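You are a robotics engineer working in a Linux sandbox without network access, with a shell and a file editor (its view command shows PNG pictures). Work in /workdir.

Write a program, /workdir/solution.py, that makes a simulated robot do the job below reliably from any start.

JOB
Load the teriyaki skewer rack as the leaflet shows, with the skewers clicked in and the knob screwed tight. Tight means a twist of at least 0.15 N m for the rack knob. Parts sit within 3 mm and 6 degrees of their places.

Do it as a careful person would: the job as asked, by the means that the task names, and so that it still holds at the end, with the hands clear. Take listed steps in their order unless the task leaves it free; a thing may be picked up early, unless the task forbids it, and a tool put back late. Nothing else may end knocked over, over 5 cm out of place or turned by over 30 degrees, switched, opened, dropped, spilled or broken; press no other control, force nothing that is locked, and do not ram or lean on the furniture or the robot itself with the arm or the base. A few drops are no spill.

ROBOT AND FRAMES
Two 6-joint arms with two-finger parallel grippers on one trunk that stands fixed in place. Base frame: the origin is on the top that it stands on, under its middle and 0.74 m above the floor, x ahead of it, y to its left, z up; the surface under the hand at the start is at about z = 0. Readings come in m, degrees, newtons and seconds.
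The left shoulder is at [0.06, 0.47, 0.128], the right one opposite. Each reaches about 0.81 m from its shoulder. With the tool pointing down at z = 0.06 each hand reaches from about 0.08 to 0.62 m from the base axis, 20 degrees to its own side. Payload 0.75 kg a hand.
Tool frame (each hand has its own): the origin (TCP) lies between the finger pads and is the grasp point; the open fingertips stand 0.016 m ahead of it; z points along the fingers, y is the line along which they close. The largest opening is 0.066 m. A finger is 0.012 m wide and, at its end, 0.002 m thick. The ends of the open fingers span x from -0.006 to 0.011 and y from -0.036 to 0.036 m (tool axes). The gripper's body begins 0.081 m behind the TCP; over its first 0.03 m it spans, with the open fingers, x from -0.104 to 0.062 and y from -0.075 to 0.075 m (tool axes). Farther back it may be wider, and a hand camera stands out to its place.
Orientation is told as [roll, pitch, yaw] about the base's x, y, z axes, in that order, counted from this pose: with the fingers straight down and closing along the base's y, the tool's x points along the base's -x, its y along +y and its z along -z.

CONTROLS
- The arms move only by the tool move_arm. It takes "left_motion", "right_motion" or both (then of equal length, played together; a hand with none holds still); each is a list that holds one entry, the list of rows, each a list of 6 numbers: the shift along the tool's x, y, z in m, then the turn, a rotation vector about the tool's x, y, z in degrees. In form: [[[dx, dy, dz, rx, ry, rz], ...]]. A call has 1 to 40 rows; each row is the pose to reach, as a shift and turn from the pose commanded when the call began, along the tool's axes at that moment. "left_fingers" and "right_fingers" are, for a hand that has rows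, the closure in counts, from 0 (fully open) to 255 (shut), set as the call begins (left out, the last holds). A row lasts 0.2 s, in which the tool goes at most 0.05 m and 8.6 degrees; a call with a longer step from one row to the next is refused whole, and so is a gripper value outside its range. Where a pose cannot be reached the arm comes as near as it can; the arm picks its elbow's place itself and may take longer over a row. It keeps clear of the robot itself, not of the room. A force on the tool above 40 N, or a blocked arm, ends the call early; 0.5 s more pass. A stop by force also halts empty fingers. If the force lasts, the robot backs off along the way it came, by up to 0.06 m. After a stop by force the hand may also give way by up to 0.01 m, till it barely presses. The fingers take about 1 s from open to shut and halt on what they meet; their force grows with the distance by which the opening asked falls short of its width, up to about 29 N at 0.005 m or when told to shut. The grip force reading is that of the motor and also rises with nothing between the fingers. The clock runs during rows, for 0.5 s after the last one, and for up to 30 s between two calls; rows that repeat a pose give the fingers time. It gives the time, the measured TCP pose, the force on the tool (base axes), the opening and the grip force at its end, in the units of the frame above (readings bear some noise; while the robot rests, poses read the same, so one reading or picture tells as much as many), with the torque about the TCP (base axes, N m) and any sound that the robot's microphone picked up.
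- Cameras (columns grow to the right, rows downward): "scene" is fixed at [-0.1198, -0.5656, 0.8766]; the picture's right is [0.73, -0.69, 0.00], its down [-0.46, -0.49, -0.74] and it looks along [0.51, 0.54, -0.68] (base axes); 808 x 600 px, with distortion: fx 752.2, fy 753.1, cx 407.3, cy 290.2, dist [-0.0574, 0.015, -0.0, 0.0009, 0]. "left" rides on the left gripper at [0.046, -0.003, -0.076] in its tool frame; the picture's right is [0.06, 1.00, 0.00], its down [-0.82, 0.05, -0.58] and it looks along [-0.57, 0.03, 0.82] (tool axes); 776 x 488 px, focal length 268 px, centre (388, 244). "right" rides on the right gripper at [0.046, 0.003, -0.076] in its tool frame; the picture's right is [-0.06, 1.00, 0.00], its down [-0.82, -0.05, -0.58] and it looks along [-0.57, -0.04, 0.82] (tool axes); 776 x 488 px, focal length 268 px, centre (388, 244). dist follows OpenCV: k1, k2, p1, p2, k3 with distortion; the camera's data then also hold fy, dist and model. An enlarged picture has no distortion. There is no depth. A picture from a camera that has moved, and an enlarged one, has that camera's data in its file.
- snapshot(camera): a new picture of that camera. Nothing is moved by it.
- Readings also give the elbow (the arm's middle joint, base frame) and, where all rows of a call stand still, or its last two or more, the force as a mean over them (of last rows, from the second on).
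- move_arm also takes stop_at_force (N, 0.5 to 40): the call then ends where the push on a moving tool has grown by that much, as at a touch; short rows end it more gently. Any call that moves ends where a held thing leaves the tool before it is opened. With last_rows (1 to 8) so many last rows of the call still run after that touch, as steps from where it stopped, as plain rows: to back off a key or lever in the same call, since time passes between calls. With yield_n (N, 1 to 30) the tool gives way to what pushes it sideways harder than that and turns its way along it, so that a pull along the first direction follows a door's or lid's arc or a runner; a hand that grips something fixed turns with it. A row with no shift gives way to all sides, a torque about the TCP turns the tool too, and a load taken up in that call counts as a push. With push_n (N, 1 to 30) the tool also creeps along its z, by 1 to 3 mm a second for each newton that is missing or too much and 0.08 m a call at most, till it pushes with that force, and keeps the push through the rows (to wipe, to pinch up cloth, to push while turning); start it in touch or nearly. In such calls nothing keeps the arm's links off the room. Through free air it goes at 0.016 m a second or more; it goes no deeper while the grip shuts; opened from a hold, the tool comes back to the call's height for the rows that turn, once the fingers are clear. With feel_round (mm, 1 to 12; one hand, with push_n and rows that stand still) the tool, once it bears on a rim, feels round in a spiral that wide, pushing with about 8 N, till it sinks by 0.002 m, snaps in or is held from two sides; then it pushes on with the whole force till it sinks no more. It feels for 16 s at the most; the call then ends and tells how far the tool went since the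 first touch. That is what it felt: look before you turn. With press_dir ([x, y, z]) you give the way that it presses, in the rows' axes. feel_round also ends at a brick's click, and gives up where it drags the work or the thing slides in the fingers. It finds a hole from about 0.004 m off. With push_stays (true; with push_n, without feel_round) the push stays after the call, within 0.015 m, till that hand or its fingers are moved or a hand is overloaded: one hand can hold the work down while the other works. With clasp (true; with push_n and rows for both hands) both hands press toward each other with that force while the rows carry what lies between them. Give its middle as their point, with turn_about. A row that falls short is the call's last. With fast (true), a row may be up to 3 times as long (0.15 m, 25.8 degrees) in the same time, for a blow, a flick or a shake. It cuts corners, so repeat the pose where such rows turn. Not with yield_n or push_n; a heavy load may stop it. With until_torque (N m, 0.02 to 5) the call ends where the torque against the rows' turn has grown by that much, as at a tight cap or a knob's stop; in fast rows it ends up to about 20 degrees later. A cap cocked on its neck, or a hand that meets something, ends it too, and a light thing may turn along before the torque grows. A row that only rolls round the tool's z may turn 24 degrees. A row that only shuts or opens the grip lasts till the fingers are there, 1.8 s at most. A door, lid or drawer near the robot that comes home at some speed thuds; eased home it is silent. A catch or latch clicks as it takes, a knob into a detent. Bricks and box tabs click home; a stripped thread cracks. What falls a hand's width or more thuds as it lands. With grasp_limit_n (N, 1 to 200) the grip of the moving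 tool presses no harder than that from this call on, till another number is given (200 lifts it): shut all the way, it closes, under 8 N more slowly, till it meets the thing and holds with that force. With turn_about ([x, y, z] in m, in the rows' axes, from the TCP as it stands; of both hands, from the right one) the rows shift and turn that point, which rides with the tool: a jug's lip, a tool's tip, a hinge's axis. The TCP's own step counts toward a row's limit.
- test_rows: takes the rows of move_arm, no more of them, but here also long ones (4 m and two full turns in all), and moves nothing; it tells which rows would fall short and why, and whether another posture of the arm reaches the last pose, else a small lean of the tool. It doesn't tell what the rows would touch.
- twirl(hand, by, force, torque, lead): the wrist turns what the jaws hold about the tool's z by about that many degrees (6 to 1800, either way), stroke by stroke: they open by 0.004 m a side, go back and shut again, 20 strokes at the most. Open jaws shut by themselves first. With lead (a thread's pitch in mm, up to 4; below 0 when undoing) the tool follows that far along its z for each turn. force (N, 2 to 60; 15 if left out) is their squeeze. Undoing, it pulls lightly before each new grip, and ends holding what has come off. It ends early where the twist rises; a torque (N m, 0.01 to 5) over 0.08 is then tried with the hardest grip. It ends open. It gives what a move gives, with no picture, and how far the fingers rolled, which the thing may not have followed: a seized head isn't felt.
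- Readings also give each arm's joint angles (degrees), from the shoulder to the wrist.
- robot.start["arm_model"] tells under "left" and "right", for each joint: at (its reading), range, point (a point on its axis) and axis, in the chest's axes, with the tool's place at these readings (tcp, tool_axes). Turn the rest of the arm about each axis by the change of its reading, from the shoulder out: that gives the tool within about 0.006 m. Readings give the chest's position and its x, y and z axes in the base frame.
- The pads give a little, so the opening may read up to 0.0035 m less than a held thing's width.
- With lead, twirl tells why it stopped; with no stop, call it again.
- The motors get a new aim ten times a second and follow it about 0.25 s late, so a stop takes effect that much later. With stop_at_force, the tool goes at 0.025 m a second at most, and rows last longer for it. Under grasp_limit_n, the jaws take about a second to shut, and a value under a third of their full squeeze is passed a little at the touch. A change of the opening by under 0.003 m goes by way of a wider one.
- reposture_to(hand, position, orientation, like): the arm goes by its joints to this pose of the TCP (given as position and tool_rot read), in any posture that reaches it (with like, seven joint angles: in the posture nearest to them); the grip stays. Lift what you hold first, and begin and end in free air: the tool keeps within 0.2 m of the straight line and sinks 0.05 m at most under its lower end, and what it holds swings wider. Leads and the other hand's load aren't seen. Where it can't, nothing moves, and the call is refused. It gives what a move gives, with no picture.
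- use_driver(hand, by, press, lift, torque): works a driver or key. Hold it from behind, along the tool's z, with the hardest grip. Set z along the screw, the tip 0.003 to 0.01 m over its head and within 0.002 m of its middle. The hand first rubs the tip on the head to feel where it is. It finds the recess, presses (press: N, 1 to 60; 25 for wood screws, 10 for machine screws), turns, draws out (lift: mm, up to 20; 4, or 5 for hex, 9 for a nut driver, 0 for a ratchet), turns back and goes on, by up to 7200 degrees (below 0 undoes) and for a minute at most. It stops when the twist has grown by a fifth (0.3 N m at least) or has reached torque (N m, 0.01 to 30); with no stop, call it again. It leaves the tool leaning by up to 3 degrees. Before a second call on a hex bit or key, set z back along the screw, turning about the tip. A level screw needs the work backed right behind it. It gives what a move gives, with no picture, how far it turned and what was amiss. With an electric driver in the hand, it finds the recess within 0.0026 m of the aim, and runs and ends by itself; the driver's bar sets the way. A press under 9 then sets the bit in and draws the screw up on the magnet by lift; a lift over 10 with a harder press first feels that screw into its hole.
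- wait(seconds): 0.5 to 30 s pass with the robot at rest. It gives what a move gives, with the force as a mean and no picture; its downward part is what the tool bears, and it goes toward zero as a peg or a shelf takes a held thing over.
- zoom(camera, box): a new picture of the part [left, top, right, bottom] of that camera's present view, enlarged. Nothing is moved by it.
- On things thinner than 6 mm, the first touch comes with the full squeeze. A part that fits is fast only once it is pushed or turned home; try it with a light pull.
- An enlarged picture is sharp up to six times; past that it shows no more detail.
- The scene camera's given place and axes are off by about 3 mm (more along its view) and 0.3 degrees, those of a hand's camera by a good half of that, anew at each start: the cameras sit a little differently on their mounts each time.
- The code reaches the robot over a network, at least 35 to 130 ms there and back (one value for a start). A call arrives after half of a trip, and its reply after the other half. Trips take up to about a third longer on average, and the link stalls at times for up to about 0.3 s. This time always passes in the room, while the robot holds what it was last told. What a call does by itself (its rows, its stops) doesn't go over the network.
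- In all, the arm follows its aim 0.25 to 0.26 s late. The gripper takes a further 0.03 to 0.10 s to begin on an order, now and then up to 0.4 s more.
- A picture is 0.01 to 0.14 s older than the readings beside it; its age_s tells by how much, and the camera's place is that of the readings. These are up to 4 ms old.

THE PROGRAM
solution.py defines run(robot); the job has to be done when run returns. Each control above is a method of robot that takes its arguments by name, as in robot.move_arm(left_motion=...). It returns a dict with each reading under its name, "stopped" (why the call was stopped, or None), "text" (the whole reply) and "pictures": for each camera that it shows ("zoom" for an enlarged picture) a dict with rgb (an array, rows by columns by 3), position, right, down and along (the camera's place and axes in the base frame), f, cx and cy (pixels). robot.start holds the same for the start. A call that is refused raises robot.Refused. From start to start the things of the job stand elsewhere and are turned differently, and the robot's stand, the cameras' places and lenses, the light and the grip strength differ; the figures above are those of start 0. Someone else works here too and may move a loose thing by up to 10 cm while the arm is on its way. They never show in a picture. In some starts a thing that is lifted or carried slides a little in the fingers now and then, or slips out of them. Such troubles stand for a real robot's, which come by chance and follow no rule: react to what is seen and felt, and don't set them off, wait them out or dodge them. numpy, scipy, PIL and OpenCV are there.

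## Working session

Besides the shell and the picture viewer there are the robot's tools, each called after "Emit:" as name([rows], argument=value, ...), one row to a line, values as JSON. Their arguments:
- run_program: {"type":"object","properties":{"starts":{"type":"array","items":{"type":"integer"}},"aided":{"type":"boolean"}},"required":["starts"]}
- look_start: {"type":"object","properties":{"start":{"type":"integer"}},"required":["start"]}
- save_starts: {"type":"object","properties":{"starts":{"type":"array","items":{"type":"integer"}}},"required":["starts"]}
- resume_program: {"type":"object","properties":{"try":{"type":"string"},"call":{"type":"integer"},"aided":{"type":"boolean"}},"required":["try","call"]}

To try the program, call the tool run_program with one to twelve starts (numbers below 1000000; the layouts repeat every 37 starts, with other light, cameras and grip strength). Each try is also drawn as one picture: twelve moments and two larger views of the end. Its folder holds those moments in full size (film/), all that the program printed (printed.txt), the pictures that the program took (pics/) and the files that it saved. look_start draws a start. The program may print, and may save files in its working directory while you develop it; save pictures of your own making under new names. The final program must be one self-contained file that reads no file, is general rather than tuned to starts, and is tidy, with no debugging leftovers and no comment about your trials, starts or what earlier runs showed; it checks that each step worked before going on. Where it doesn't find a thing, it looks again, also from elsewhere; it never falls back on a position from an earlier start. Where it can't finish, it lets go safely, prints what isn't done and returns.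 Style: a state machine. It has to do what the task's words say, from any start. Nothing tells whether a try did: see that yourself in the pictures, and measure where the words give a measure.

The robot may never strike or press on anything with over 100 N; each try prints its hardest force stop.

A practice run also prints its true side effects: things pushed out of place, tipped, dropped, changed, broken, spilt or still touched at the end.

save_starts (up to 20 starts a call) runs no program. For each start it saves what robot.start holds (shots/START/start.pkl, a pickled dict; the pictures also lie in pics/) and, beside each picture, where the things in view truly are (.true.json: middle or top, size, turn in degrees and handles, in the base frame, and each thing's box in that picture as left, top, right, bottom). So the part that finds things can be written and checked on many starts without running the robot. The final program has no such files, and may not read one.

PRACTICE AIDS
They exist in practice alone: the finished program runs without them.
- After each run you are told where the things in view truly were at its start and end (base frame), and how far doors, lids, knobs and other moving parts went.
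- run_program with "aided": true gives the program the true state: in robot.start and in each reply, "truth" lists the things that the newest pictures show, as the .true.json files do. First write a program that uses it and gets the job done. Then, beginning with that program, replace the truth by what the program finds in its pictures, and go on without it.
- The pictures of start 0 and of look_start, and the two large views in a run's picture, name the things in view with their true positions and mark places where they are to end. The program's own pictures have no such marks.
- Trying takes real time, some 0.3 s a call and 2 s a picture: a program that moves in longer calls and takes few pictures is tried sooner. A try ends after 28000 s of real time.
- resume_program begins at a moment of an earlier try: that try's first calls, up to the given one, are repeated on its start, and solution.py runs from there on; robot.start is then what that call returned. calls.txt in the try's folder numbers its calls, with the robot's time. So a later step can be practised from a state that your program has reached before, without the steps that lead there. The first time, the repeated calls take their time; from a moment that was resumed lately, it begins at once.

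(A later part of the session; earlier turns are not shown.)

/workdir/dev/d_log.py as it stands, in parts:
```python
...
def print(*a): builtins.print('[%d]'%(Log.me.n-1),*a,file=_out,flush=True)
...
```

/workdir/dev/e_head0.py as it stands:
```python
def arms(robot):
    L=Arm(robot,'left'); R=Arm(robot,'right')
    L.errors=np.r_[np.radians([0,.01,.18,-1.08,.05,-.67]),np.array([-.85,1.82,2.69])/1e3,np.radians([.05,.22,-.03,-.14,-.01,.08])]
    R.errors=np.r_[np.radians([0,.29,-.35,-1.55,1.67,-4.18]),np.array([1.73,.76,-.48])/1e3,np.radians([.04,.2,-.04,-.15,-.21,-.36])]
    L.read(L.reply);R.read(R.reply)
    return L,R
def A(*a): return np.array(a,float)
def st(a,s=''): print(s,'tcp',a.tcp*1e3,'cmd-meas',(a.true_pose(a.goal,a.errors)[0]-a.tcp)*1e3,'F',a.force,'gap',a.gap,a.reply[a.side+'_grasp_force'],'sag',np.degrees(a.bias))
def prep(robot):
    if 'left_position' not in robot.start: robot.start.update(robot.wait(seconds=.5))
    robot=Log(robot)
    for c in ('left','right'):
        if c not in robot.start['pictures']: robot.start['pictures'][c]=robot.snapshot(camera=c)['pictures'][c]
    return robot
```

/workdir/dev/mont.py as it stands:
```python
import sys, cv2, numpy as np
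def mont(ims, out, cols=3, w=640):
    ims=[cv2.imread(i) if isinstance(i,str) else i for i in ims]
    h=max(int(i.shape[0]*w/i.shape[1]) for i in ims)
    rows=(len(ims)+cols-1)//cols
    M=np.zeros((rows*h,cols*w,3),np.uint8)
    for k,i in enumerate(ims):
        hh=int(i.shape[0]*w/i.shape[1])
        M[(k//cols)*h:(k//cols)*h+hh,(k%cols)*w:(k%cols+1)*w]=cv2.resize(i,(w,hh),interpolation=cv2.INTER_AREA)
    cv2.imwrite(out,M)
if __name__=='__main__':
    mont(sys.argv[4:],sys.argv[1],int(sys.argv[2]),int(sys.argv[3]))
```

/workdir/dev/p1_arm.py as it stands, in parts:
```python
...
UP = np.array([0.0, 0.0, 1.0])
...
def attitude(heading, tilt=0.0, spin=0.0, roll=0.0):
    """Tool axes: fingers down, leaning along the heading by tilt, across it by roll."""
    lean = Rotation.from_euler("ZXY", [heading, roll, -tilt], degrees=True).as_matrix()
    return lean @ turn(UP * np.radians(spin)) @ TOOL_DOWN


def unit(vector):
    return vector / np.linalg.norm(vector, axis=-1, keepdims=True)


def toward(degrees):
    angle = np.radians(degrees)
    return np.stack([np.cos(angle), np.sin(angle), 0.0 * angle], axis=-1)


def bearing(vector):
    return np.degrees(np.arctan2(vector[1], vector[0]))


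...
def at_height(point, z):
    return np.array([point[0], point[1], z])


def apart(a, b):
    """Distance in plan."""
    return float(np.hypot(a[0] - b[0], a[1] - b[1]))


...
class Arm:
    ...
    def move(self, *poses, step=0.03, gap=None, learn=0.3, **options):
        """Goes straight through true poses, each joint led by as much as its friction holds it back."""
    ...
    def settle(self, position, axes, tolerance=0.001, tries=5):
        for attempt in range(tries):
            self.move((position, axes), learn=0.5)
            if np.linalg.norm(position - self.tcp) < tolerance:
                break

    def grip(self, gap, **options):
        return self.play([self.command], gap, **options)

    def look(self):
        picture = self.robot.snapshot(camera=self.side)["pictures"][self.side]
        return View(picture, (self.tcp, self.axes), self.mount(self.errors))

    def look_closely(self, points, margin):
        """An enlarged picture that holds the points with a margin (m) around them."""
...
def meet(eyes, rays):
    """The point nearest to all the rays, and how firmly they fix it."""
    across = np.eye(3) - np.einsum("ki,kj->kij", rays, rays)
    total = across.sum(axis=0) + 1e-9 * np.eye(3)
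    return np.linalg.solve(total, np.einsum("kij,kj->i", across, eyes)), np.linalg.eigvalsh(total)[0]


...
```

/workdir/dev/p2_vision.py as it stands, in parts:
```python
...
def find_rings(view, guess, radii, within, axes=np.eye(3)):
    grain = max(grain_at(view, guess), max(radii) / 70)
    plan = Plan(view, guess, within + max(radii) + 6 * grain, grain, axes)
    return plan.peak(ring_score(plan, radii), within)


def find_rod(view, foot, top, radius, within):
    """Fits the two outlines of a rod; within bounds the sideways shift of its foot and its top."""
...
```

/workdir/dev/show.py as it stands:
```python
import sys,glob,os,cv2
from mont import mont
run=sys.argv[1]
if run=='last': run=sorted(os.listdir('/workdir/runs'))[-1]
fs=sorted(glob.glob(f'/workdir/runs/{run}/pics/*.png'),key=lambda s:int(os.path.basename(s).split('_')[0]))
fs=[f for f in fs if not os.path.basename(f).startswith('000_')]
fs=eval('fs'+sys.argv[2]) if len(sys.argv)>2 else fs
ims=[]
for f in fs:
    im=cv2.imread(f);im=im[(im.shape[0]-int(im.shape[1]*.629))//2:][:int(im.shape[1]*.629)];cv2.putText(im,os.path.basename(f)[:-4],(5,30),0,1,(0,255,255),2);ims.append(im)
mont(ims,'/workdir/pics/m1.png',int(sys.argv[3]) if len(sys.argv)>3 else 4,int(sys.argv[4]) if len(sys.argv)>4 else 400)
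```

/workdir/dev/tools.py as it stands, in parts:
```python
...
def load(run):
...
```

```bash
cd /workdir/dev; cat ../runs/010_start0/out.txt | sed 's/ sag.*//'; python3 show.py last '[2:]' 6 330
```

```text
[8] ferrule [409.47 278.76  21.  ] 0.4173588156700134
[9]  tcp [409.06 279.22 145.1 ] cmd-meas [ 0.41 -0.46 -0.1 ] F [ 0.4 -1.2  3.1] gap 0.0216 0.1
[10]  tcp [409.95 279.83 143.98] cmd-meas [-0.49 -1.06  1.02] F [-0.17 -0.32  2.89] gap 0.0035 29.6
[12]  tcp [409.08 278.12 178.03] cmd-meas [0.38 0.65 1.97] F [-0.2  0.2 -4.2] gap 0.0035 28.5
[17] held [0.6  0.36 0.  ] 0.5735918283462524
[19] 0.173 tcp [386.74  92.08 173.24] cmd-meas [ 0.48 -0.04 -0.24] F [ 1.7 -2.4  1.4] gap 0.0035 28.9
[20] 0.17 tcp [388.25  93.1  170.5 ] cmd-meas [-1.03 -1.05 -0.5 ] F [ 1.4 -0.9  2.2] gap 0.0035 28.7
[21] 0.167 tcp [387.65  92.09 168.23] cmd-meas [-0.43 -0.05 -1.23] F [ 1.2 -0.4  1.5] gap 0.0035 29.3
[22] 0.164 tcp [386.86  92.02 164.34] cmd-meas [ 0.36  0.03 -0.34] F [ 3.7 -4.6  2.1] gap 0.0035 29.1
[23] 0.161 tcp [386.67  92.44 159.93] cmd-meas [ 0.55 -0.39  1.07] F [ 2.5 -2.1  1.7] gap 0.0035 28.6
[24] 0.158 tcp [386.78  92.55 157.73] cmd-meas [ 0.44 -0.51  0.27] F [ 1.1 -1.6  2.6] gap 0.0035 29.1
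[25] 0.155 tcp [386.98  92.15 156.74] cmd-meas [ 0.24 -0.11 -1.74] F [ 0.3 -0.3  1.8] gap 0.0035 28.9
[26] 0.152 tcp [386.79  92.38 152.54] cmd-meas [ 0.43 -0.33 -0.54] F [ 0.3 -2.   2.2] gap 0.0035 28.7
[27] 0.149 tcp [386.69  92.49 150.44] cmd-meas [ 0.52 -0.44 -1.44] F [ 0.3 -1.5  3.6] gap 0.0035 28.7
[28]   >> move_arm None ['heard: snap']
[28] 0.146 tcp [387.21  91.51 148.93] cmd-meas [ 0.01  0.54 -2.93] F [ 1.5 -1.8  6.3] gap 0.0035 28.8
[29] 0.143 tcp [387.21  91.41 148.93] cmd-meas [ 0.01  0.63 -5.93] F [ 0.8 -1.1 11.1] gap 0.0035 28.7
[30] 0.14 tcp [387.22  91.42 148.83] cmd-meas [-0.    0.63 -8.83] F [ 0.5 -0.9 12.9] gap 0.0035 29.4
[31] 0.137 tcp [387.23  91.33 148.72] cmd-meas [ -0.01   0.71 -11.72] F [-1.3  1.6 14.6] gap 0.0035 29.4
[32] 0.134 tcp [387.45  91.25 147.92] cmd-meas [ -0.23   0.79 -13.92] F [-1.8  0.7 15.8] gap 0.0035 29.6
[33] 0.131 tcp [387.56  90.86 147.02] cmd-meas [ -0.34   1.19 -16.02] F [-3.1  2.3 15.4] gap 0.0035 28.7
[34] 0.128 tcp [388.27  90.27 144.72] cmd-meas [ -1.05   1.77 -16.72] F [-3.1  1.4 15.9] gap 0.0035 29.6
[35] 0.125 tcp [388.77  89.58 142.22] cmd-meas [ -1.55   2.46 -17.22] F [-1.2  1.5 16.2] gap 0.0035 29.1
[36] 0.122 tcp [389.19  88.9  139.82] cmd-meas [ -1.97   3.14 -17.82] F [-0.3 -0.5 16.9] gap 0.0035 28.4
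[37] 0.119 tcp [390.    88.81 137.72] cmd-meas [ -2.78   3.23 -18.72] F [-1.2 -0.3 17. ] gap 0.0033 29.3
[40] 0 tcp [390.02  88.74 137.45] cmd-meas [-0.02  0.08  0.28] F [-3.8  3.5 -3.6] gap 0.0033 29.6
[41]   >> move_arm None ['heard: pop']
[41] 0.003 tcp [389.51  88.82 139.56] cmd-meas [ 0.49 -0.    1.17] F [ 1.1 -1.  -2.1] gap 0.0033 28.8
[42] 0.006 tcp [390.    89.8  141.55] cmd-meas [ 0.   -0.99  2.18] F [-0.5  0.4 -3.7] gap 0.0033 29.1
[43]   >> move_arm None ['heard: snap']
[52] ferrule [409.58 320.88  21.  ] 0.42733246088027954
[55]  tcp [409.47 320.03 145.45] cmd-meas [ 0.11  0.85 -0.45] F [ 2.3  0.2 -2.2] gap 0.0223 0.1
[56]  tcp [409.47 319.93 145.74] cmd-meas [ 0.12  0.94 -0.74] F [ 1.05  0.41 -0.87] gap 0.0034 29.2
[58]  tcp [407.87 321.98 179.14] cmd-meas [ 1.71 -1.1   0.86] F [-0.4 -0.2 -3.9] gap 0.0034 29.5
[63] held [-1.03 -0.46  0.  ] 0.48720723390579224
[66] 0.173 tcp [301.3  141.91 174.47] cmd-meas [-0.06  0.61 -1.47] F [ 1.5 -0.4  2.1] gap 0.0034 29.3
[67] 0.17 tcp [301.21 142.03 170.67] cmd-meas [ 0.03  0.5  -0.67] F [ 0.9 -0.9  3.7] gap 0.0034 28.8
[68] 0.167 tcp [300.82 142.15 167.57] cmd-meas [ 0.42  0.38 -0.57] F [ 0.1 -1.9  2.6] gap 0.0034 28.8
[69] 0.164 tcp [301.24 142.56 164.57] cmd-meas [ 0.01 -0.04 -0.57] F [ 0.4 -1.   2.6] gap 0.0034 29.3
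[70] 0.161 tcp [301.35 142.47 161.58] cmd-meas [-0.1   0.05 -0.58] F [ 1.4 -0.1  2.7] gap 0.0034 28.8
[71] 0.158 tcp [301.26 142.5  158.18] cmd-meas [-0.01  0.03 -0.18] F [ 0.9 -0.1  2.3] gap 0.0034 29.1
[72] 0.155 tcp [301.27 142.61 155.37] cmd-meas [-0.02 -0.09 -0.37] F [-0.5 -1.6  2. ] gap 0.0034 29.1
[73] 0.152 tcp [301.48 142.23 152.58] cmd-meas [-0.23  0.3  -0.58] F [ 0.2 -0.8  2.7] gap 0.0034 29.2
[74]   >> move_arm None ['heard: snap']
[74] 0.149 tcp [301.19 141.74 150.59] cmd-meas [ 0.06  0.79 -1.59] F [ 0.7 -1.3  5. ] gap 0.0034 29.0
[75] 0.146 tcp [301.19 141.54 150.58] cmd-meas [ 0.05  0.98 -4.58] F [-1.3  0.8 11. ] gap 0.0034 29.1
[76] 0.143 tcp [301.11 141.66 150.47] cmd-meas [ 0.14  0.86 -7.47] F [-2.2  1.  13.6] gap 0.0034 29.0
[77] 0.14 tcp [301.23 141.48 150.06] cmd-meas [  0.02   1.05 -10.06] F [-3.8  3.3 15.5] gap 0.0034 28.4
[78] 0.137 tcp [301.24 141.1  148.76] cmd-meas [  0.01   1.43 -11.76] F [-3.7  3.  14.8] gap 0.0034 29.3
[79] 0.134 tcp [301.75 140.5  146.87] cmd-meas [ -0.51   2.02 -12.87] F [-4.   3.2 16.5] gap 0.0034 29.2
[80] 0.131 tcp [302.28 139.82 144.47] cmd-meas [ -1.03   2.7  -13.47] F [-2.9  2.  16. ] gap 0.0034 29.3
[81] 0.128 tcp [302.79 139.35 141.96] cmd-meas [ -1.55   3.17 -13.96] F [-2.6  0.7 15.2] gap 0.0034 28.4
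[82] 0.125 tcp [303.11 138.85 139.89] cmd-meas [ -1.87   3.68 -14.89] F [-2.   1.7 17.6] gap 0.0034 28.6
[83] 0.122 tcp [303.42 138.38 137.27] cmd-meas [ -2.18   4.14 -15.27] F [-0.2  2.  17.1] gap 0.0034 28.4
[86] 0 tcp [303.43 138.31 136.9 ] cmd-meas [-0.01  0.07  0.37] F [-0.9  1.8 -5.1] gap 0.0034 28.6
[87]   >> move_arm None ['heard: pop']
[87] 0.003 tcp [303.   138.89 140.  ] cmd-meas [ 0.42 -0.5   0.27] F [ 1.5 -0.2 -2.1] gap 0.0034 28.5
[88] 0.006 tcp [302.6  139.18 142.6 ] cmd-meas [ 0.82 -0.79  0.68] F [ 1.9  0.1 -4.6] gap 0.0034 28.7
[96] ferrule [408.76 362.45  21.  ] 0.4534878134727478
[99]  tcp [408.44 362.32 145.92] cmd-meas [ 0.32  0.13 -0.91] F [ 1.5 -1.  -2.3] gap 0.0224 0.1
[100]  tcp [408.44 363.01 146.21] cmd-meas [ 0.32 -0.56 -1.21] F [ 0.93 -0.77 -0.86] gap 0.0033 29.0
[102]  tcp [408.55 362.98 178.19] cmd-meas [ 0.21 -0.53  1.81] F [-1.3  0.4 -3.9] gap 0.0033 29.0
[108] held [0.17 0.47 0.  ] 0.5305025577545166
[111] 0.173 tcp [388.16 193.34 173.7 ] cmd-meas [-0.34  0.27 -0.7 ] F [ 0.6 -1.4  2.5] gap 0.0033 28.8
[112] 0.17 tcp [387.27 192.56 170.72] cmd-meas [ 0.55  1.06 -0.72] F [ 1.5 -1.1  2.8] gap 0.0033 29.0
[113] 0.167 tcp [387.57 192.38 167.42] cmd-meas [ 0.25  1.23 -0.42] F [ 0.6 -1.3  2.2] gap 0.0033 28.7
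[114] 0.164 tcp [387.78 193.29 164.72] cmd-meas [ 0.04  0.32 -0.72] F [ 0.2 -0.9  0.9] gap 0.0033 29.2
[115] 0.161 tcp [387.88 193.1  161.12] cmd-meas [-0.06  0.51 -0.12] F [ 1.2 -0.5  1.9] gap 0.0035 28.6
[116] 0.158 tcp [387.99 193.11 160.12] cmd-meas [-0.17  0.5  -2.12] F [ 2.  -1.6  2.3] gap 0.0035 28.8
[117] 0.155 tcp [387.7  193.25 154.72] cmd-meas [0.12 0.37 0.28] F [-0.2  0.4  0.7] gap 0.0035 29.0
[118] 0.152 tcp [387.81 193.27 151.83] cmd-meas [0.01 0.35 0.17] F [ 1.1 -1.   2. ] gap 0.0035 28.9
[119]   >> move_arm None ['heard: snap']
[119] 0.149 tcp [387.91 192.38 150.83] cmd-meas [-0.09  1.23 -1.83] F [ 1.4 -0.7  7. ] gap 0.0035 28.3
[120] 0.146 tcp [387.92 192.38 150.82] cmd-meas [-0.1   1.23 -4.82] F [-1.2  0.6  9.8] gap 0.0035 29.4
[121] 0.143 tcp [387.93 192.4  150.72] cmd-meas [-0.1   1.22 -7.72] F [-2.4  0.4 12.4] gap 0.0035 29.0
[122] 0.14 tcp [388.24 192.12 149.62] cmd-meas [-0.42  1.49 -9.62] F [-3.6  2.8 14.8] gap 0.0035 29.3
[123] 0.137 tcp [388.45 191.53 148.92] cmd-meas [ -0.62   2.08 -11.92] F [-4.4  1.  15.1] gap 0.0035 29.0
[124] 0.134 tcp [389.37 191.06 146.41] cmd-meas [ -1.55   2.55 -12.41] F [-3.7  1.  15.4] gap 0.0035 29.7
[125] 0.131 tcp [389.68 190.88 145.21] cmd-meas [ -1.86   2.74 -14.21] F [-1.9  1.8 16.6] gap 0.0035 28.7
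[126] 0.128 tcp [390.39 190.4  142.31] cmd-meas [ -2.57   3.22 -14.31] F [-1.8  1.6 16.3] gap 0.0035 29.0
[127] 0.125 tcp [391.2  189.81 139.82] cmd-meas [ -3.38   3.8  -14.82] F [-2.1  0.  16.3] gap 0.0035 28.4
[128] 0.122 tcp [391.31 189.44 137.12] cmd-meas [ -3.49   4.17 -15.12] F [-0.5  0.7 18. ] gap 0.0035 28.6
[131] 0 tcp [391.43 189.25 136.74] cmd-meas [-0.12  0.19  0.38] F [-3.6  3.9 -3.6] gap 0.0035 28.7
[132]   >> move_arm None ['heard: pop']
[132] 0.003 tcp [391.31 189.32 139.24] cmd-meas [-0.    0.12  0.88] F [-0.4  0.6 -4.2] gap 0.0035 28.9
[133] 0.006 tcp [391.41 189.32 140.24] cmd-meas [-0.1   0.12  2.88] F [ 1.5 -1.1 -2.9] gap 0.0035 29.0
```

View /workdir/pics/m1.png

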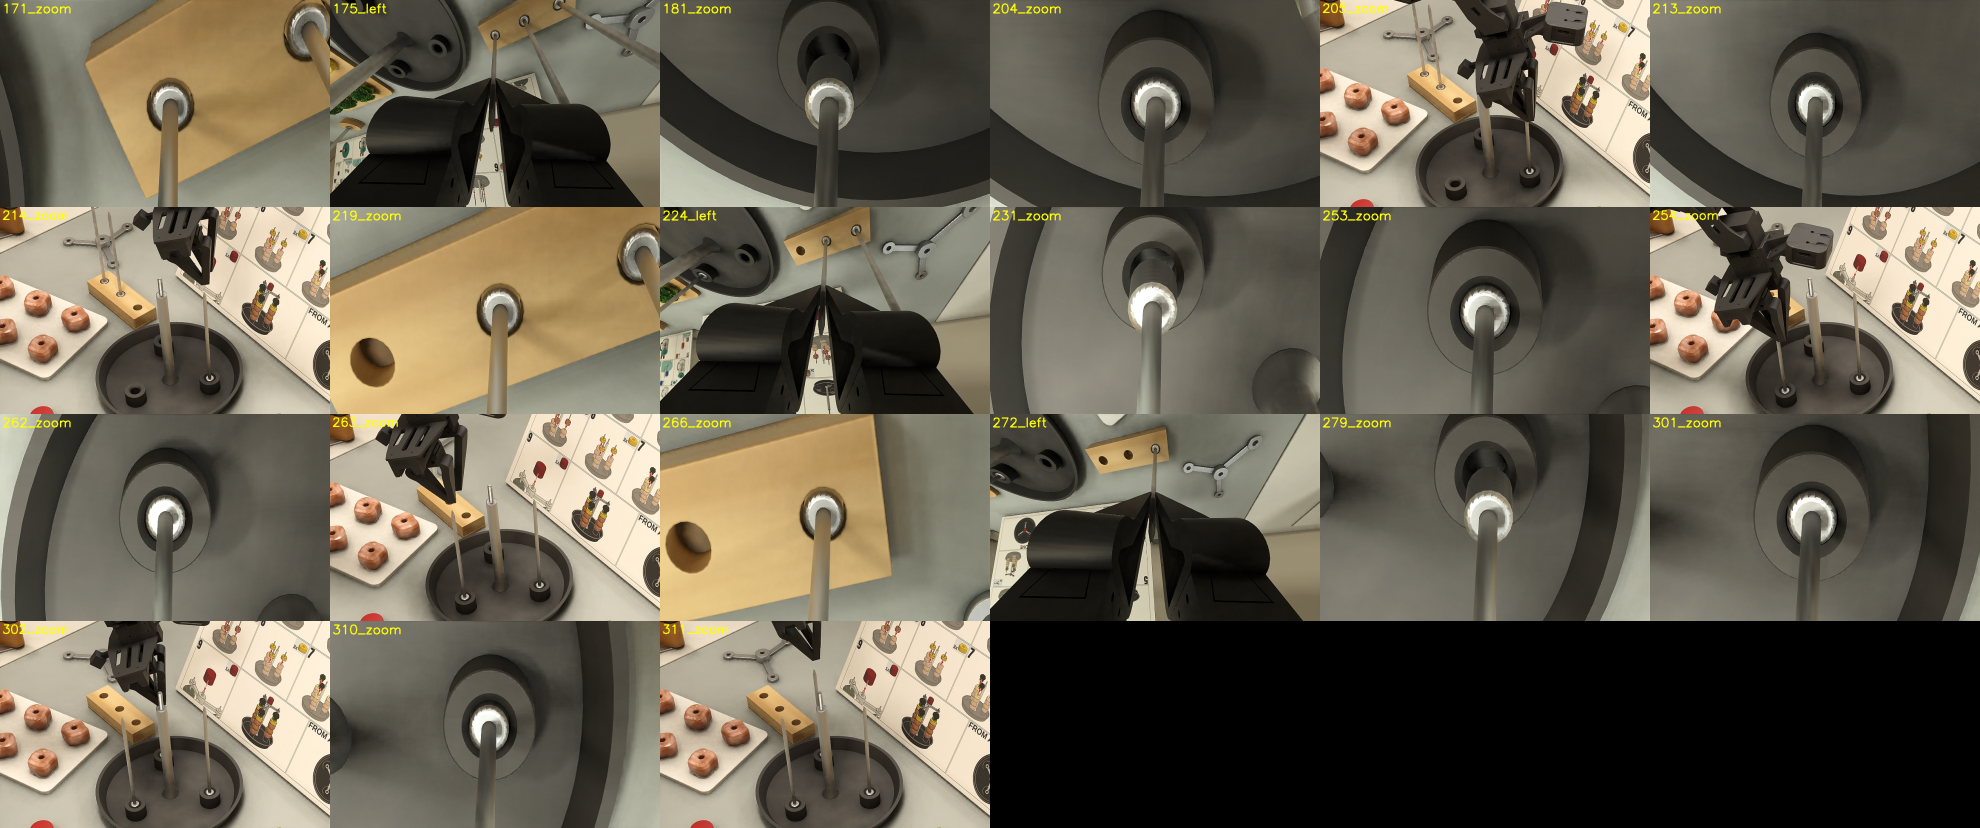

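```bash
cd /workdir/dev; cat > e5.py <<'E'
def sz(robot,box=(235,170,405,380)): robot.zoom(camera='scene',box=list(box))
def att(L,p,t=15): return attitude(bearing(p-L.shoulder),t)
def skewer(robot,L,sk,so):
    a=att(L,sk)
    L.move((at_height(L.tcp,.22),L.axes),(at_height(sk,.22),a),gap=.022); L.settle(at_height(sk,.2),a)
    f,s=find_rings(L.look_closely(sk,.02),sk,[.006],.006); print('ferrule',f*1e3,s)
    L.settle(at_height(f,.145),a); st(L)
    L.grip(0); st(L); held=(f-L.tcp)@L.axes
    L.move((at_height(f,.18),a),step=.005); st(L)
    b=att(L,so)
    L.move((at_height(f,.22),a),(at_height(so,.22),b),step=.02); L.settle(at_height(so,.18),b)
    g=L.tcp+L.axes@held; v=L.look_closely(g,.025); f,s=find_rings(v,g,[.006],.008); print('held',(f-g)*1e3,s)
    off=L.tcp-f
    L.settle(at_height(so+off,.176),b)
    for z in [.17,.164,.156,.153,.15,.147,.144]:
        ok=L.move((at_height(so+off,z),b),learn=0,step=.003); st(L,round(z,3))
        if not ok or 'snap' in L.reply['text']: break
    p=L.tcp.copy()
    L.move((p-UP*.001,b),learn=0);L.grip(.022);L.move((at_height(p,.22),b),step=.01)
def food(robot,L,p,so,h,zr,zg=.0275):
    a=att(L,p); gp=A(.003,0,.01)
    L.move((at_height(L.tcp,.23),L.axes),(at_height(p,.23),a),gap=.066); L.settle(at_height(p,.075),a)
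    f,s=find_rings(L.look_closely(p,.03),p,[.0043,.0057],.01); print('bore',f*1e3,s)
    L.settle(at_height(f-a@gp,.055),a);L.move((at_height(f-a@gp,zg),a),step=.008); st(L)
    L.grip(0,grasp_limit_n=10); st(L); held=(f-L.tcp)@L.axes; L.look()
    b=attitude(h,15)
    L.move((at_height(f,.23),a),(at_height(so,.23),b),step=.02); st(L)
    g=L.tcp+L.axes@held; v=L.look_closely(g,.025); f,s=find_rings(v,g,[.0043,.0057],.008); print('held',(f-g)*1e3,s)
    off=L.tcp-f
    L.settle(at_height(so+off,.205),b);L.look()
    for z in [.198,.19,.18,.165]+list(np.arange(.15,zr-.001,-.005)):
        ok=L.move((at_height(so+off,z),b),learn=0,step=.004); st(L,round(z,3))
        if L.tcp[2]-z>.004: break
    sz(robot)
    L.grip(L.gap+.01);st(L);L.move((at_height(L.tcp,.23),b),step=.015);L.look();sz(robot)
SA,SB,SC=A(.3005,.1431,.0263),A(.3882,.1932,.0263),A(.3874,.0919,.0263)
def run(robot):
    robot=prep(robot); L,R=arms(robot)
    skewer(robot,L,A(.4085,.279,.021),SC)
    skewer(robot,L,A(.409,.321,.021),SA)
    skewer(robot,L,A(.4096,.3643,.021),SB)
    for so in (SA,SB,SC):
        for h in (-90,-10):
            L.move((at_height(so-.02*toward(h),.225),attitude(h,15)))
            f,t,s=find_rod(L.look_closely([so,so+UP*.15],.01),so+UP*.005,so+UP*.135,.0023,(.002,.008));print('rod',(f-so)*1e3,(t-so)*1e3,s)
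    food(robot,L,A(.2385,.374,.0295),SA,-10,.11)
    food(robot,L,A(.2595,.305,.0295),SB,-100,.11)
    food(robot,L,A(.2175,.443,.0295),SC,-50,.11)
E
cat p1_arm.py p2_vision.py d_log.py e_head0.py e5.py > ../solution.py
```

```text
(no output)
```

Emit:
resume_program(try="006_start0", call=134)

```text
start 0: the program ran to its end; ended at 458 s after 187 calls; force stops 0; side effects: none; picture: runs/011_start0/film.png
truly, at the start (base frame, m): skewer rack middle [0.361, 0.145, 0.094], turned -90.0 degrees; chicken chunk middle [0.22, 0.445, 0.02], turned 107.0 degrees; chicken chunk middle [0.241, 0.376, 0.02], turned 154.0 degrees; chicken chunk middle [0.262, 0.307, 0.02], turned -159.0 degrees; mushroom cap middle [0.25, -0.027, 0.021], turned 118.0 degrees; mushroom cap middle [0.247, -0.099, 0.021], turned 165.0 degrees; mushroom cap middle [0.243, -0.171, 0.021], turned -148.0 degrees; chicken chunk middle [0.289, 0.466, 0.02], turned 169.0 degrees; chicken chunk middle [0.31, 0.397, 0.02], turned -144.0 degrees; chicken chunk middle [0.331, 0.328, 0.02], turned -97.0 degrees; pineapple chunk middle [0.32, -0.031, 0.018], turned -180.0 degrees; pineapple chunk middle [0.317, -0.104, 0.018], turned -133.0 degrees; pineapple chunk middle [0.315, -0.176, 0.018], turned -86.0 degrees; broccoli crown middle [0.394, -0.034, 0.029], turned -149.0 degrees; broccoli crown middle [0.39, -0.106, 0.029], turned -102.0 degrees; broccoli crown middle [0.387, -0.178, 0.029], turned -55.0 degrees
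truly, at the end (base frame, m): skewer rack middle [0.361, 0.146, 0.094], turned -90.0 degrees; chicken chunk middle [0.391, 0.095, 0.042], turned 65.0 degrees; chicken chunk middle [0.303, 0.145, 0.042], turned 171.0 degrees; chicken chunk middle [0.391, 0.195, 0.042], turned 134.0 degrees; mushroom cap middle [0.25, -0.027, 0.021], turned 118.0 degrees; mushroom cap middle [0.247, -0.099, 0.021], turned 165.0 degrees; mushroom cap middle [0.243, -0.171, 0.021], turned -148.0 degrees; chicken chunk middle [0.288, 0.465, 0.02], turned 169.0 degrees; chicken chunk middle [0.309, 0.396, 0.02], turned -144.0 degrees; chicken chunk middle [0.33, 0.327, 0.02], turned -97.0 degrees; pineapple chunk middle [0.32, -0.031, 0.018], turned -180.0 degrees; pineapple chunk middle [0.317, -0.104, 0.018], turned -133.0 degrees; pineapple chunk middle [0.315, -0.176, 0.018], turned -86.0 degrees; broccoli crown middle [0.394, -0.034, 0.029], turned -149.0 degrees; broccoli crown middle [0.39, -0.106, 0.029], turned -102.0 degrees; broccoli crown middle [0.387, -0.178, 0.029], turned -55.0 degrees
```

```bash
cd /workdir/dev; cat ../runs/011_start0/out.txt | sed 's/ sag.*//' | awk '/rod/{p=1} p||/heard/'; python3 show.py last '[14:]' 6 330
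```

```text
[30]   >> move_arm None ['heard: snap']
[54]   >> move_arm None ['heard: snap']
[77]   >> move_arm None ['heard: snap']
[82] rod [-0.4  -0.01  5.  ] [ -0.45  -0.01 135.  ] 0.4589617848396301
[84] rod [-0.09 -0.56  5.  ] [ -0.1   -0.62 135.  ] 0.49567651748657227
[86] rod [-0.75 -0.02  5.  ] [ -0.82  -0.02 135.  ] 0.31926900148391724
[88] rod [-0.06 -0.39  5.  ] [ -0.07  -0.49 135.  ] 0.4655002951622009
[90] rod [-0.35 -0.01  5.  ] [ -0.3   -0.01 135.  ] 0.4760429263114929
[92] rod [0.1 0.6 5. ] [  0.1    0.57 135.  ] 0.43654632568359375
[97] bore [238.92 374.56  29.5 ] 0.5017471313476562
[101]  tcp [238.76 374.12  26.87] cmd-meas [0.43 0.29 0.63] F [ 1.  -1.9  3.6] gap 0.0656 0.0
[102]  tcp [238.04 375.23  25.57] cmd-meas [ 1.15 -0.82  1.94] F [ 1.58 -0.8   0.74] gap 0.0341 8.4
[104]  tcp [299.95 142.42 229.55] cmd-meas [0.55 0.68 0.45] F [-3.1  6.  -4.3] gap 0.0341 8.4
[105] held [ 1.49 -0.04  0.  ] 0.29943665862083435
[108] 0.198 tcp [297.85 142.09 198.79] cmd-meas [ 0.17  1.41 -0.79] F [-0.3 -0.7  0.7] gap 0.0341 8.3
[109] 0.19 tcp [299.06 143.52 191.89] cmd-meas [-1.04 -0.02 -1.89] F [ 0.7 -1.2  2. ] gap 0.0341 8.4
[110] 0.18 tcp [298.67 143.   181.  ] cmd-meas [-0.65  0.51 -0.99] F [ 1.  -0.7  1.9] gap 0.0341 8.2
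[111] 0.165 tcp [298.89 142.3  165.11] cmd-meas [-0.88  1.2  -0.11] F [ 0.5 -1.2  1.7] gap 0.0341 8.3
[112] 0.15 tcp [298.82 142.6  150.23] cmd-meas [-0.81  0.9  -0.23] F [ 1.2 -1.2  3. ] gap 0.0341 8.6
[113] 0.145 tcp [298.13 142.43 144.15] cmd-meas [-0.12  1.07  0.85] F [-0.4  0.   0.9] gap 0.0341 8.4
[114] 0.14 tcp [299.15 142.26 140.45] cmd-meas [-1.13  1.24 -0.45] F [-0.2 -1.8  2.8] gap 0.0341 8.2
[115] 0.135 tcp [299.36 142.78 135.76] cmd-meas [-1.35  0.72 -0.76] F [ 0.6 -0.2  2.1] gap 0.0341 8.6
[116] 0.13 tcp [298.97 143.12 130.07] cmd-meas [-0.96  0.38 -0.07] F [ 1.3 -1.6  1.9] gap 0.0341 8.3
[117] 0.125 tcp [299.18 142.45 125.68] cmd-meas [-1.17  1.05 -0.68] F [ 1.5 -1.2  2.2] gap 0.0341 8.9
[118] 0.12 tcp [298.9  142.98 120.49] cmd-meas [-0.89  0.52 -0.49] F [ 1.4 -0.4  2.1] gap 0.0341 8.3
[119] 0.115 tcp [298.82 143.02 115.5 ] cmd-meas [-0.8   0.48 -0.5 ] F [ 1.5 -0.9  2.7] gap 0.0341 8.2
[120] 0.11 tcp [298.93 142.85 110.81] cmd-meas [-0.92  0.65 -0.81] F [ 1.8 -1.1  1.6] gap 0.0341 8.4
[122]  tcp [298.83 142.96 110.41] cmd-meas [-0.82  0.55 -0.41] F [0.66 0.12 2.14] gap 0.0445 0.0
[130] bore [259.62 304.93  29.5 ] 0.4710451066493988
[134]  tcp [259.65 305.95  26.05] cmd-meas [ 0.21 -1.22  1.45] F [ 1.4 -0.8  2.5] gap 0.0659 0.1
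[135]  tcp [259.43 307.46  25.24] cmd-meas [ 0.42 -2.73  2.26] F [ 0.75 -0.24  2.2 ] gap 0.0405 8.3
[137]  tcp [387.66 193.34 230.42] cmd-meas [ 0.54 -0.14 -0.42] F [-6.5  3.2 -3.7] gap 0.0406 8.1
[138] held [1.8 0.4 0. ] 0.30123502016067505
[145] 0.198 tcp [389.41 194.56 199.61] cmd-meas [-0.91 -0.39 -1.61] F [ 0.3 -0.7  2.6] gap 0.0406 7.9
[146] 0.19 tcp [389.22 195.07 189.2 ] cmd-meas [-0.73 -0.9   0.8 ] F [ 2.5 -2.4  1.7] gap 0.0406 7.9
[147] 0.18 tcp [389.14 194.49 181.21] cmd-meas [-0.65 -0.32 -1.21] F [ 1.1 -0.6  3. ] gap 0.0406 8.1
[148] 0.165 tcp [389.07 194.33 166.8 ] cmd-meas [-0.57 -0.16 -1.8 ] F [ 1.5 -0.3  1.6] gap 0.0406 8.5
[149] 0.15 tcp [388.71 193.36 152.22] cmd-meas [-0.22  0.81 -2.22] F [0.2 0.1 3.1] gap 0.0406 8.2
[150] 0.145 tcp [388.82 193.68 146.52] cmd-meas [-0.33  0.49 -1.52] F [ 0.6 -0.2  3. ] gap 0.0406 8.0
[151] 0.14 tcp [389.03 193.89 140.62] cmd-meas [-0.54  0.28 -0.62] F [ 0.5 -0.4  3.3] gap 0.0406 8.2
[152] 0.135 tcp [389.15 194.2  136.21] cmd-meas [-0.65 -0.03 -1.21] F [ 1.  -0.2  1.9] gap 0.0406 7.6
[153] 0.13 tcp [389.26 194.32 131.31] cmd-meas [-0.76 -0.15 -1.31] F [ 0.6 -1.   2.6] gap 0.0406 8.0
[154] 0.125 tcp [389.28 194.24 125.61] cmd-meas [-0.79 -0.07 -0.61] F [ 1.6 -0.6  1.8] gap 0.0406 7.7
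[155] 0.12 tcp [389.09 194.35 122.31] cmd-meas [-0.6  -0.18 -2.31] F [ 0.9 -0.4  2.9] gap 0.0406 8.0
[156] 0.115 tcp [388.91 194.08 116.11] cmd-meas [-0.41  0.09 -1.11] F [ 0.4 -1.5  2. ] gap 0.0406 8.6
[157] 0.11 tcp [389.02 194.09 112.01] cmd-meas [-0.53  0.08 -2.01] F [ 0.8 -0.5  2.2] gap 0.0406 8.4
[159]  tcp [388.92 194.09 111.31] cmd-meas [-0.43  0.07 -1.31] F [ 0.55 -0.54  2.01] gap 0.051 0.1
[165] bore [218.33 442.67  29.5 ] 0.4730377793312073
[169]   >> move_arm None ["left hand out of reach, approached as far as the arm can: row 4 (row 4: the arm would meet the robot's body; short by 0.003 m and 0.0 degrees)"]
[169]  tcp [218.22 443.2   31.48] cmd-meas [0. 0. 0.] F [ 1.2 -0.6  2.7] gap 0.0662 0.1
[170]  tcp [216.89 443.45  29.36] cmd-meas [ 1.33 -0.25  2.11] F [1.59 0.14 0.67] gap 0.0405 8.2
[172]  tcp [382.67  89.61 223.14] cmd-meas [4.73 2.29 6.86] F [-4.4  6.6 -4.1] gap 0.0405 7.9
[173] held [-0.    0.34  0.  ] 0.2822229266166687
[180] 0.198 tcp [386.51  94.27 196.94] cmd-meas [ 0.3  -1.18  1.06] F [ 1.2 -0.1 -0.6] gap 0.0405 8.3
[181] 0.19 tcp [386.02  92.6  190.65] cmd-meas [ 0.79  0.49 -0.65] F [ 2.1 -2.3  2.7] gap 0.0405 8.2
[182] 0.18 tcp [386.13  92.24 184.05] cmd-meas [ 0.67  0.85 -4.05] F [ 0.8 -1.4  2.1] gap 0.0405 8.0
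[184]   >> move_arm None ['heard: thud']
[184]  tcp [387.74  93.74 182.92] cmd-meas [-0.93 -0.65 -2.92] F [ 1.09 -1.62  2.46] gap 0.0504 0.2
```

View /workdir/pics/m1.png

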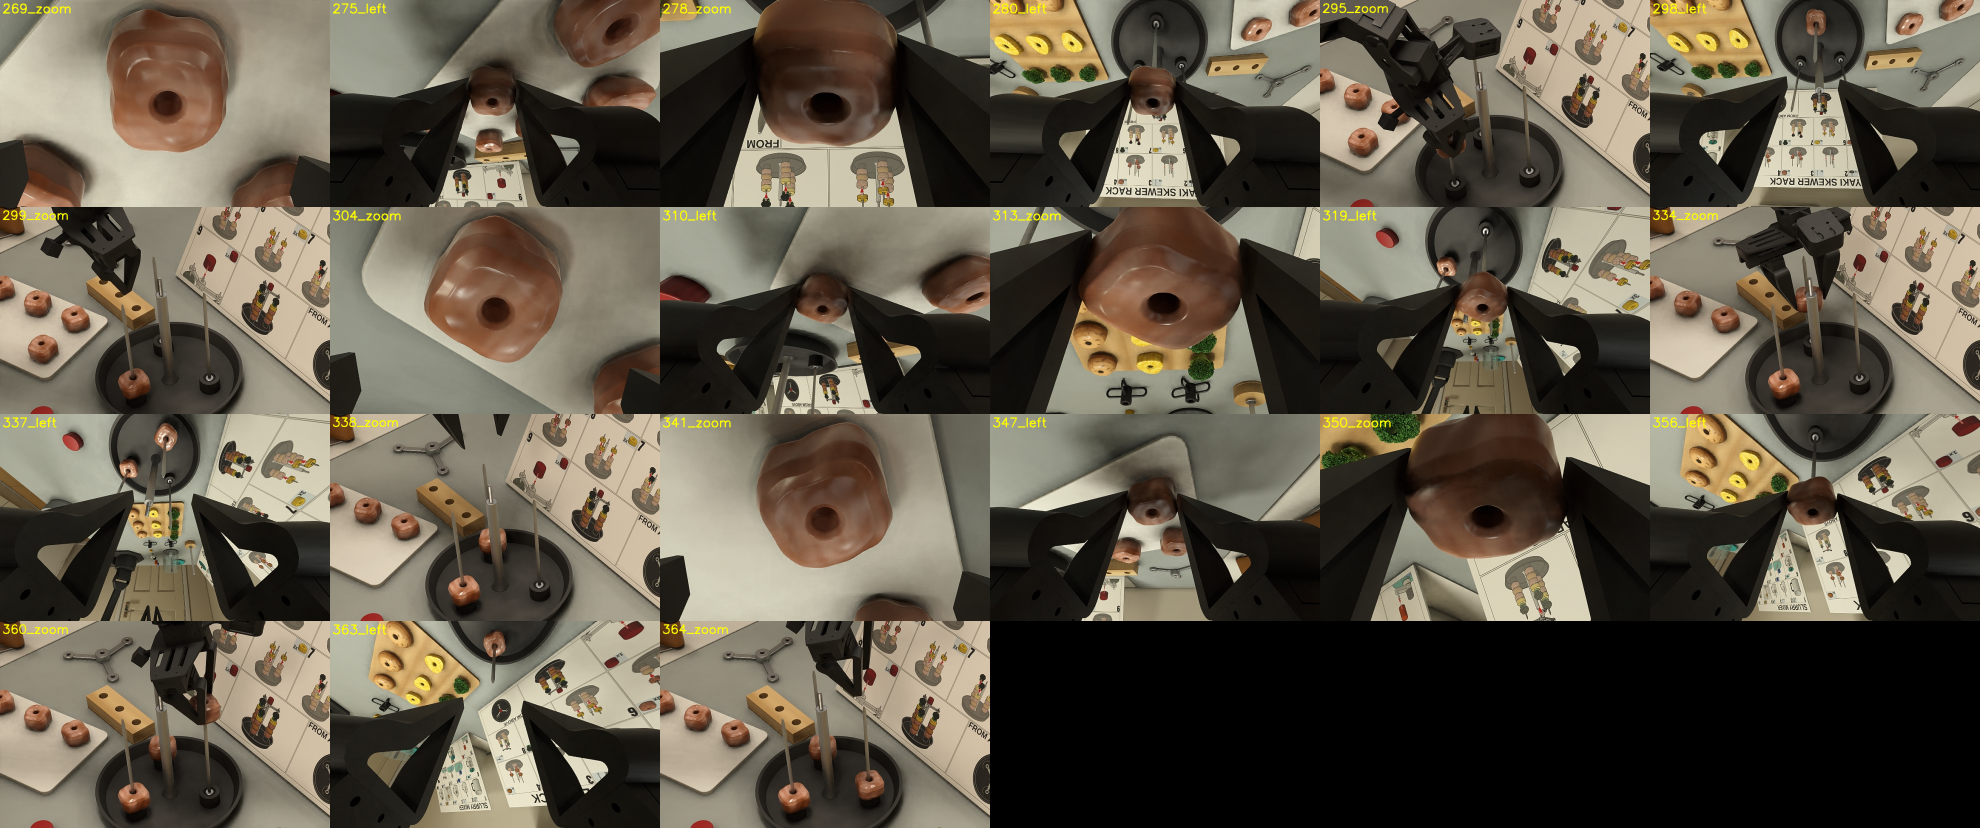

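```bash
cd /workdir/dev; tail -3 ../runs/011_start0/calls.txt; python3 - <<'E'
import pickle
s=pickle.load(open('../shots/0/start.pkl','rb'))
print([j['range'] for j in s['arm_model']['left']['joints']] if 'joints' in s['arm_model']['left'] else s['arm_model']['left'])
E
cat > e7.py <<'E'
def sz(robot,box=(235,170,405,380)): robot.zoom(camera='scene',box=list(box))
def tri(L,p,radii,poses,within=.012,m=.03):
    E=[];R=[]
    for q,a in poses:
        L.move((q,a)); v=L.look_closely(p,m); f,s=find_rings(v,p,radii,within);E.append(v.eye);R.append(unit(f-v.eye));print('  ring',f*1e3,s)
    x=meet(np.array(E),np.array(R))[0];print('tri',x*1e3);return x
SA,SB,SC=A(.3005,.1431,.0263),A(.3882,.1932,.0263),A(.3874,.0919,.0263)
ST=(SA+SB+SC)/3
def run(robot):
    robot=prep(robot); L,R=arms(robot)
    p=A(.4783,.4677,.014);a=attitude(10)
    L.move((at_height(ST,.24),attitude(-30)),(at_height(p,.24),a),gap=.04)
    p=tri(L,p,[.004,.012],[(p+[-.02,0,.05],a),(p+[.035,0.006,.05],a)])
    L.settle(p+UP*.022,a);L.move((p+UP*.0085,a),step=.004);st(L);L.look()
    L.grip(0,grasp_limit_n=200);st(L);hub=(p-L.tcp)@L.axes;ax=L.axes
    b=attitude(-60)
    L.move((at_height(p,.06),a),step=.01);L.move((at_height(p,.24),a),(at_height(ST,.24),b),step=.02);L.settle(at_height(ST,.225),b);L.look()
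    g=L.tcp+L.axes@hub;h,s=find_rings(L.look_closely(g,.02),g,[.004,.012],.006);print('hub',(h-g)*1e3,s)
    for k in range(3):
        g=h+L.axes@ax.T@(toward(10+120*k)*.058-UP*.009);f,s=find_rings(L.look_closely(g,.02),g,[.0039,.0093],.008);print('ring',bearing(f-h),apart(f,h),s)
        if k==0: dy=bearing(SC-ST)-bearing(f-h)
    hub=(h-L.tcp)@L.axes;b=attitude(-60+dy);t=ST-b@hub
    L.settle(at_height(t,.216),b)
    for z in np.arange(.213,.17,-.003):
        ok=L.move((at_height(t,z),b),learn=0,step=.004); st(L,round(z,3))
        if L.tcp[2]-z>.004 and L.force[2]>5: break
    L.look();sz(robot)
    L.move((L.tcp,b),learn=0);L.grip(.04);L.move((at_height(t,.24),b),step=.01);L.look();sz(robot)
    p=A(.1896,.199,.02);a=attitude(-60)
    L.move((at_height(p,.24),a),gap=.05)
    p=tri(L,p,[.0145],[(p+UP*.05-.02*toward(-60),a),(p+UP*.05+.03*toward(-60),a)])
    L.settle(p+UP*.022,a);L.move((p+UP*.001,a),step=.004);st(L);L.look()
    L.grip(0);st(L);held=(p-L.tcp)@L.axes;print(held)
    L.move((at_height(p,.24),a),(at_height(ST,.24),b),step=.02);L.settle(at_height(ST,.218),b);L.look();sz(robot)
E
cat p1_arm.py p2_vision.py d_log.py e_head0.py e7.py > ../solution.py
```

```text
319 457.5 s move_arm
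320 457.7 s snapshot
321 457.9 s zoom
{'at': [13.87, -8.17, 0.0, 95.08, -0.01, 94.34, 13.71], 'range': [[-175.0, 175.0], [-104.0, 70.0], [0.0, 0.0], [2.0, 178.0], [-175.0, 175.0], [-105.0, 126.0], [-175.0, 175.0]], 'point': [[0.06, 0.47, -0.048], [0.06, 0.47, 0.0], [0.06, 0.47, 0.0], [0.0758, 0.4661, 0.3055], [0.2697, 0.4182, 0.3162], [0.3667, 0.3943, 0.3216], [0.3644, 0.3949, 0.2169]], 'axis': [[0.0, 0.0, -1.0], [0.2397, 0.9708, 0.0], [0.0, 0.0, 0.0], [0.2397, 0.9708, 0.0], [-0.9694, 0.2394, -0.0539], [0.2397, 0.9708, 0.0003], [0.0212, -0.0055, 0.9998]], 'slides': [False, False, False, False, False, False, False], 'tcp': [0.3625, 0.3954, 0.1219], 'tool_axes': [[-0.9998, 0.002, 0.0204], [0.0021, 1.0, 0.0055], [-0.0204, 0.0055, -0.9998]]}
```

Emit:
resume_program(try="011_start0", call=321)

```text
start 0: the program ran to its end; ended at 532 s after 65 calls; force stops 0; side effects: sk knob is still touched; picture: runs/012_start0/film.png
truly, at the start (base frame, m): skewer rack middle [0.361, 0.145, 0.094], turned -90.0 degrees; chicken chunk middle [0.22, 0.445, 0.02], turned 107.0 degrees; chicken chunk middle [0.241, 0.376, 0.02], turned 154.0 degrees; chicken chunk middle [0.262, 0.307, 0.02], turned -159.0 degrees; mushroom cap middle [0.25, -0.027, 0.021], turned 118.0 degrees; mushroom cap middle [0.247, -0.099, 0.021], turned 165.0 degrees; mushroom cap middle [0.243, -0.171, 0.021], turned -148.0 degrees; chicken chunk middle [0.289, 0.466, 0.02], turned 169.0 degrees; chicken chunk middle [0.31, 0.397, 0.02], turned -144.0 degrees; chicken chunk middle [0.331, 0.328, 0.02], turned -97.0 degrees; pineapple chunk middle [0.32, -0.031, 0.018], turned -180.0 degrees; pineapple chunk middle [0.317, -0.104, 0.018], turned -133.0 degrees; pineapple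 chunk middle [0.315, -0.176, 0.018], turned -86.0 degrees; broccoli crown middle [0.394, -0.034, 0.029], turned -149.0 degrees; broccoli crown middle [0.39, -0.106, 0.029], turned -102.0 degrees; broccoli crown middle [0.387, -0.178, 0.029], turned -55.0 degrees
truly, at the end (base frame, m): skewer rack middle [0.361, 0.146, 0.094], turned -90.0 degrees; chicken chunk middle [0.39, 0.095, 0.042], turned 60.0 degrees; chicken chunk middle [0.303, 0.145, 0.042], turned 171.0 degrees; chicken chunk middle [0.391, 0.196, 0.042], turned 141.0 degrees; mushroom cap middle [0.25, -0.027, 0.021], turned 118.0 degrees; mushroom cap middle [0.247, -0.099, 0.021], turned 165.0 degrees; mushroom cap middle [0.243, -0.171, 0.021], turned -148.0 degrees; chicken chunk middle [0.289, 0.466, 0.02], turned 169.0 degrees; chicken chunk middle [0.31, 0.397, 0.02], turned -144.0 degrees; chicken chunk middle [0.331, 0.328, 0.02], turned -97.0 degrees; pineapple chunk middle [0.32, -0.031, 0.018], turned -180.0 degrees; pineapple chunk middle [0.317, -0.104, 0.018], turned -133.0 degrees; pineapple chunk middle [0.315, -0.176, 0.018], turned -86.0 degrees; broccoli crown middle [0.394, -0.034, 0.029], turned -149.0 degrees; broccoli crown middle [0.39, -0.106, 0.029], turned -102.0 degrees; broccoli crown middle [0.387, -0.178, 0.029], turned -55.0 degrees
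```

```bash
cd /workdir/dev; cat ../runs/012_start0/out.txt | sed 's/ sag.*//' ; python3 show.py last '[2:]' 6 330; tail -1 ../runs/012_start0/calls.txt
```

```text
[0]   >> start None ['2.86 times; it has an f, cx and cy of its own']
[5]   ring [476.79 467.65  14.  ] 0.4181349575519562
[7]   ring [477.28 467.71  14.  ] 0.4368460178375244
[7] tri [477.35 467.72  12.88]
[11]  tcp [478.36 467.37  24.24] cmd-meas [-1.01  0.36 -2.86] F [ 1.3 -0.3  2. ] gap 0.0402 0.2
[13]  tcp [477.87 466.86  23.66] cmd-meas [-0.52  0.86 -2.27] F [ 0.19 -0.76  2.6 ] gap 0.0232 28.7
[21] hub [-0.83 -0.49  0.  ] 0.31630802154541016
[22] ring -59.89247529223483 0.05934708436159726 0.4341486692428589
[23] ring 59.44547337602598 0.0583828077675965 0.539496660232544
[24] ring -179.7338029472083 0.058123619229802206 0.5396981239318848
[30] 0.213 tcp [358.57 141.57 214.36] cmd-meas [ 0.29  0.78 -1.35] F [ 1.9 -3.7  1.3] gap 0.0232 29.1
[31] 0.21 tcp [358.57 141.68 211.25] cmd-meas [ 0.3   0.67 -1.25] F [ 3.6 -4.7  1.8] gap 0.0232 28.5
[32] 0.207 tcp [358.86 141.78 207.65] cmd-meas [ 0.    0.57 -0.65] F [ 4.7 -6.8  2.3] gap 0.0232 28.6
[33] 0.204 tcp [359.05 141.78 204.45] cmd-meas [-0.19  0.56 -0.45] F [ 5.4 -5.9  1.4] gap 0.0232 28.8
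[34] 0.201 tcp [358.95 142.09 201.65] cmd-meas [-0.09  0.26 -0.65] F [ 4.9 -5.8  0.8] gap 0.0232 29.1
[35] 0.198 tcp [359.05 141.99 199.85] cmd-meas [-0.19  0.36 -1.85] F [ 2.5 -3.   1.1] gap 0.0232 29.7
[36] 0.195 tcp [358.74 142.3  196.44] cmd-meas [ 0.12  0.05 -1.44] F [ 4.5 -4.4  1.9] gap 0.0232 29.5
[37] 0.192 tcp [359.14 142.1  193.14] cmd-meas [-0.27  0.24 -1.14] F [ 3.2 -3.9  0.5] gap 0.0232 28.9
[38] 0.189 tcp [359.13 142.31 190.64] cmd-meas [-0.27  0.04 -1.64] F [ 3.  -2.5  1.3] gap 0.0232 28.7
[39] 0.186 tcp [359.23 142.01 187.84] cmd-meas [-0.37  0.33 -1.84] F [ 1.7 -2.6  1.6] gap 0.0232 29.0
[40] 0.183 tcp [359.03 142.02 185.24] cmd-meas [-0.17  0.33 -2.24] F [-1.3 -1.1  2.4] gap 0.0232 29.3
[41] 0.18 tcp [359.13 142.02 185.24] cmd-meas [-0.27  0.33 -5.24] F [ 1.1 -1.6  8.9] gap 0.0232 29.0
[51]   ring [189.37 198.86  20.  ] 0.5089148879051208
[53]   ring [190.02 199.38  20.  ] 0.4868919849395752
[53] tri [189.65 199.2   20.28]
[58]  tcp [189.31 198.44  21.47] cmd-meas [ 0.34  0.76 -0.19] F [ 0.2 -0.8  2.5] gap 0.0506 0.1
[60]  tcp [189.31 199.75  20.37] cmd-meas [ 0.33 -0.55  0.92] F [ 0.9  -0.95  2.65] gap 0.0288 29.3
[60] [-0.  0.  0.]
386 532.1 s zoom
```

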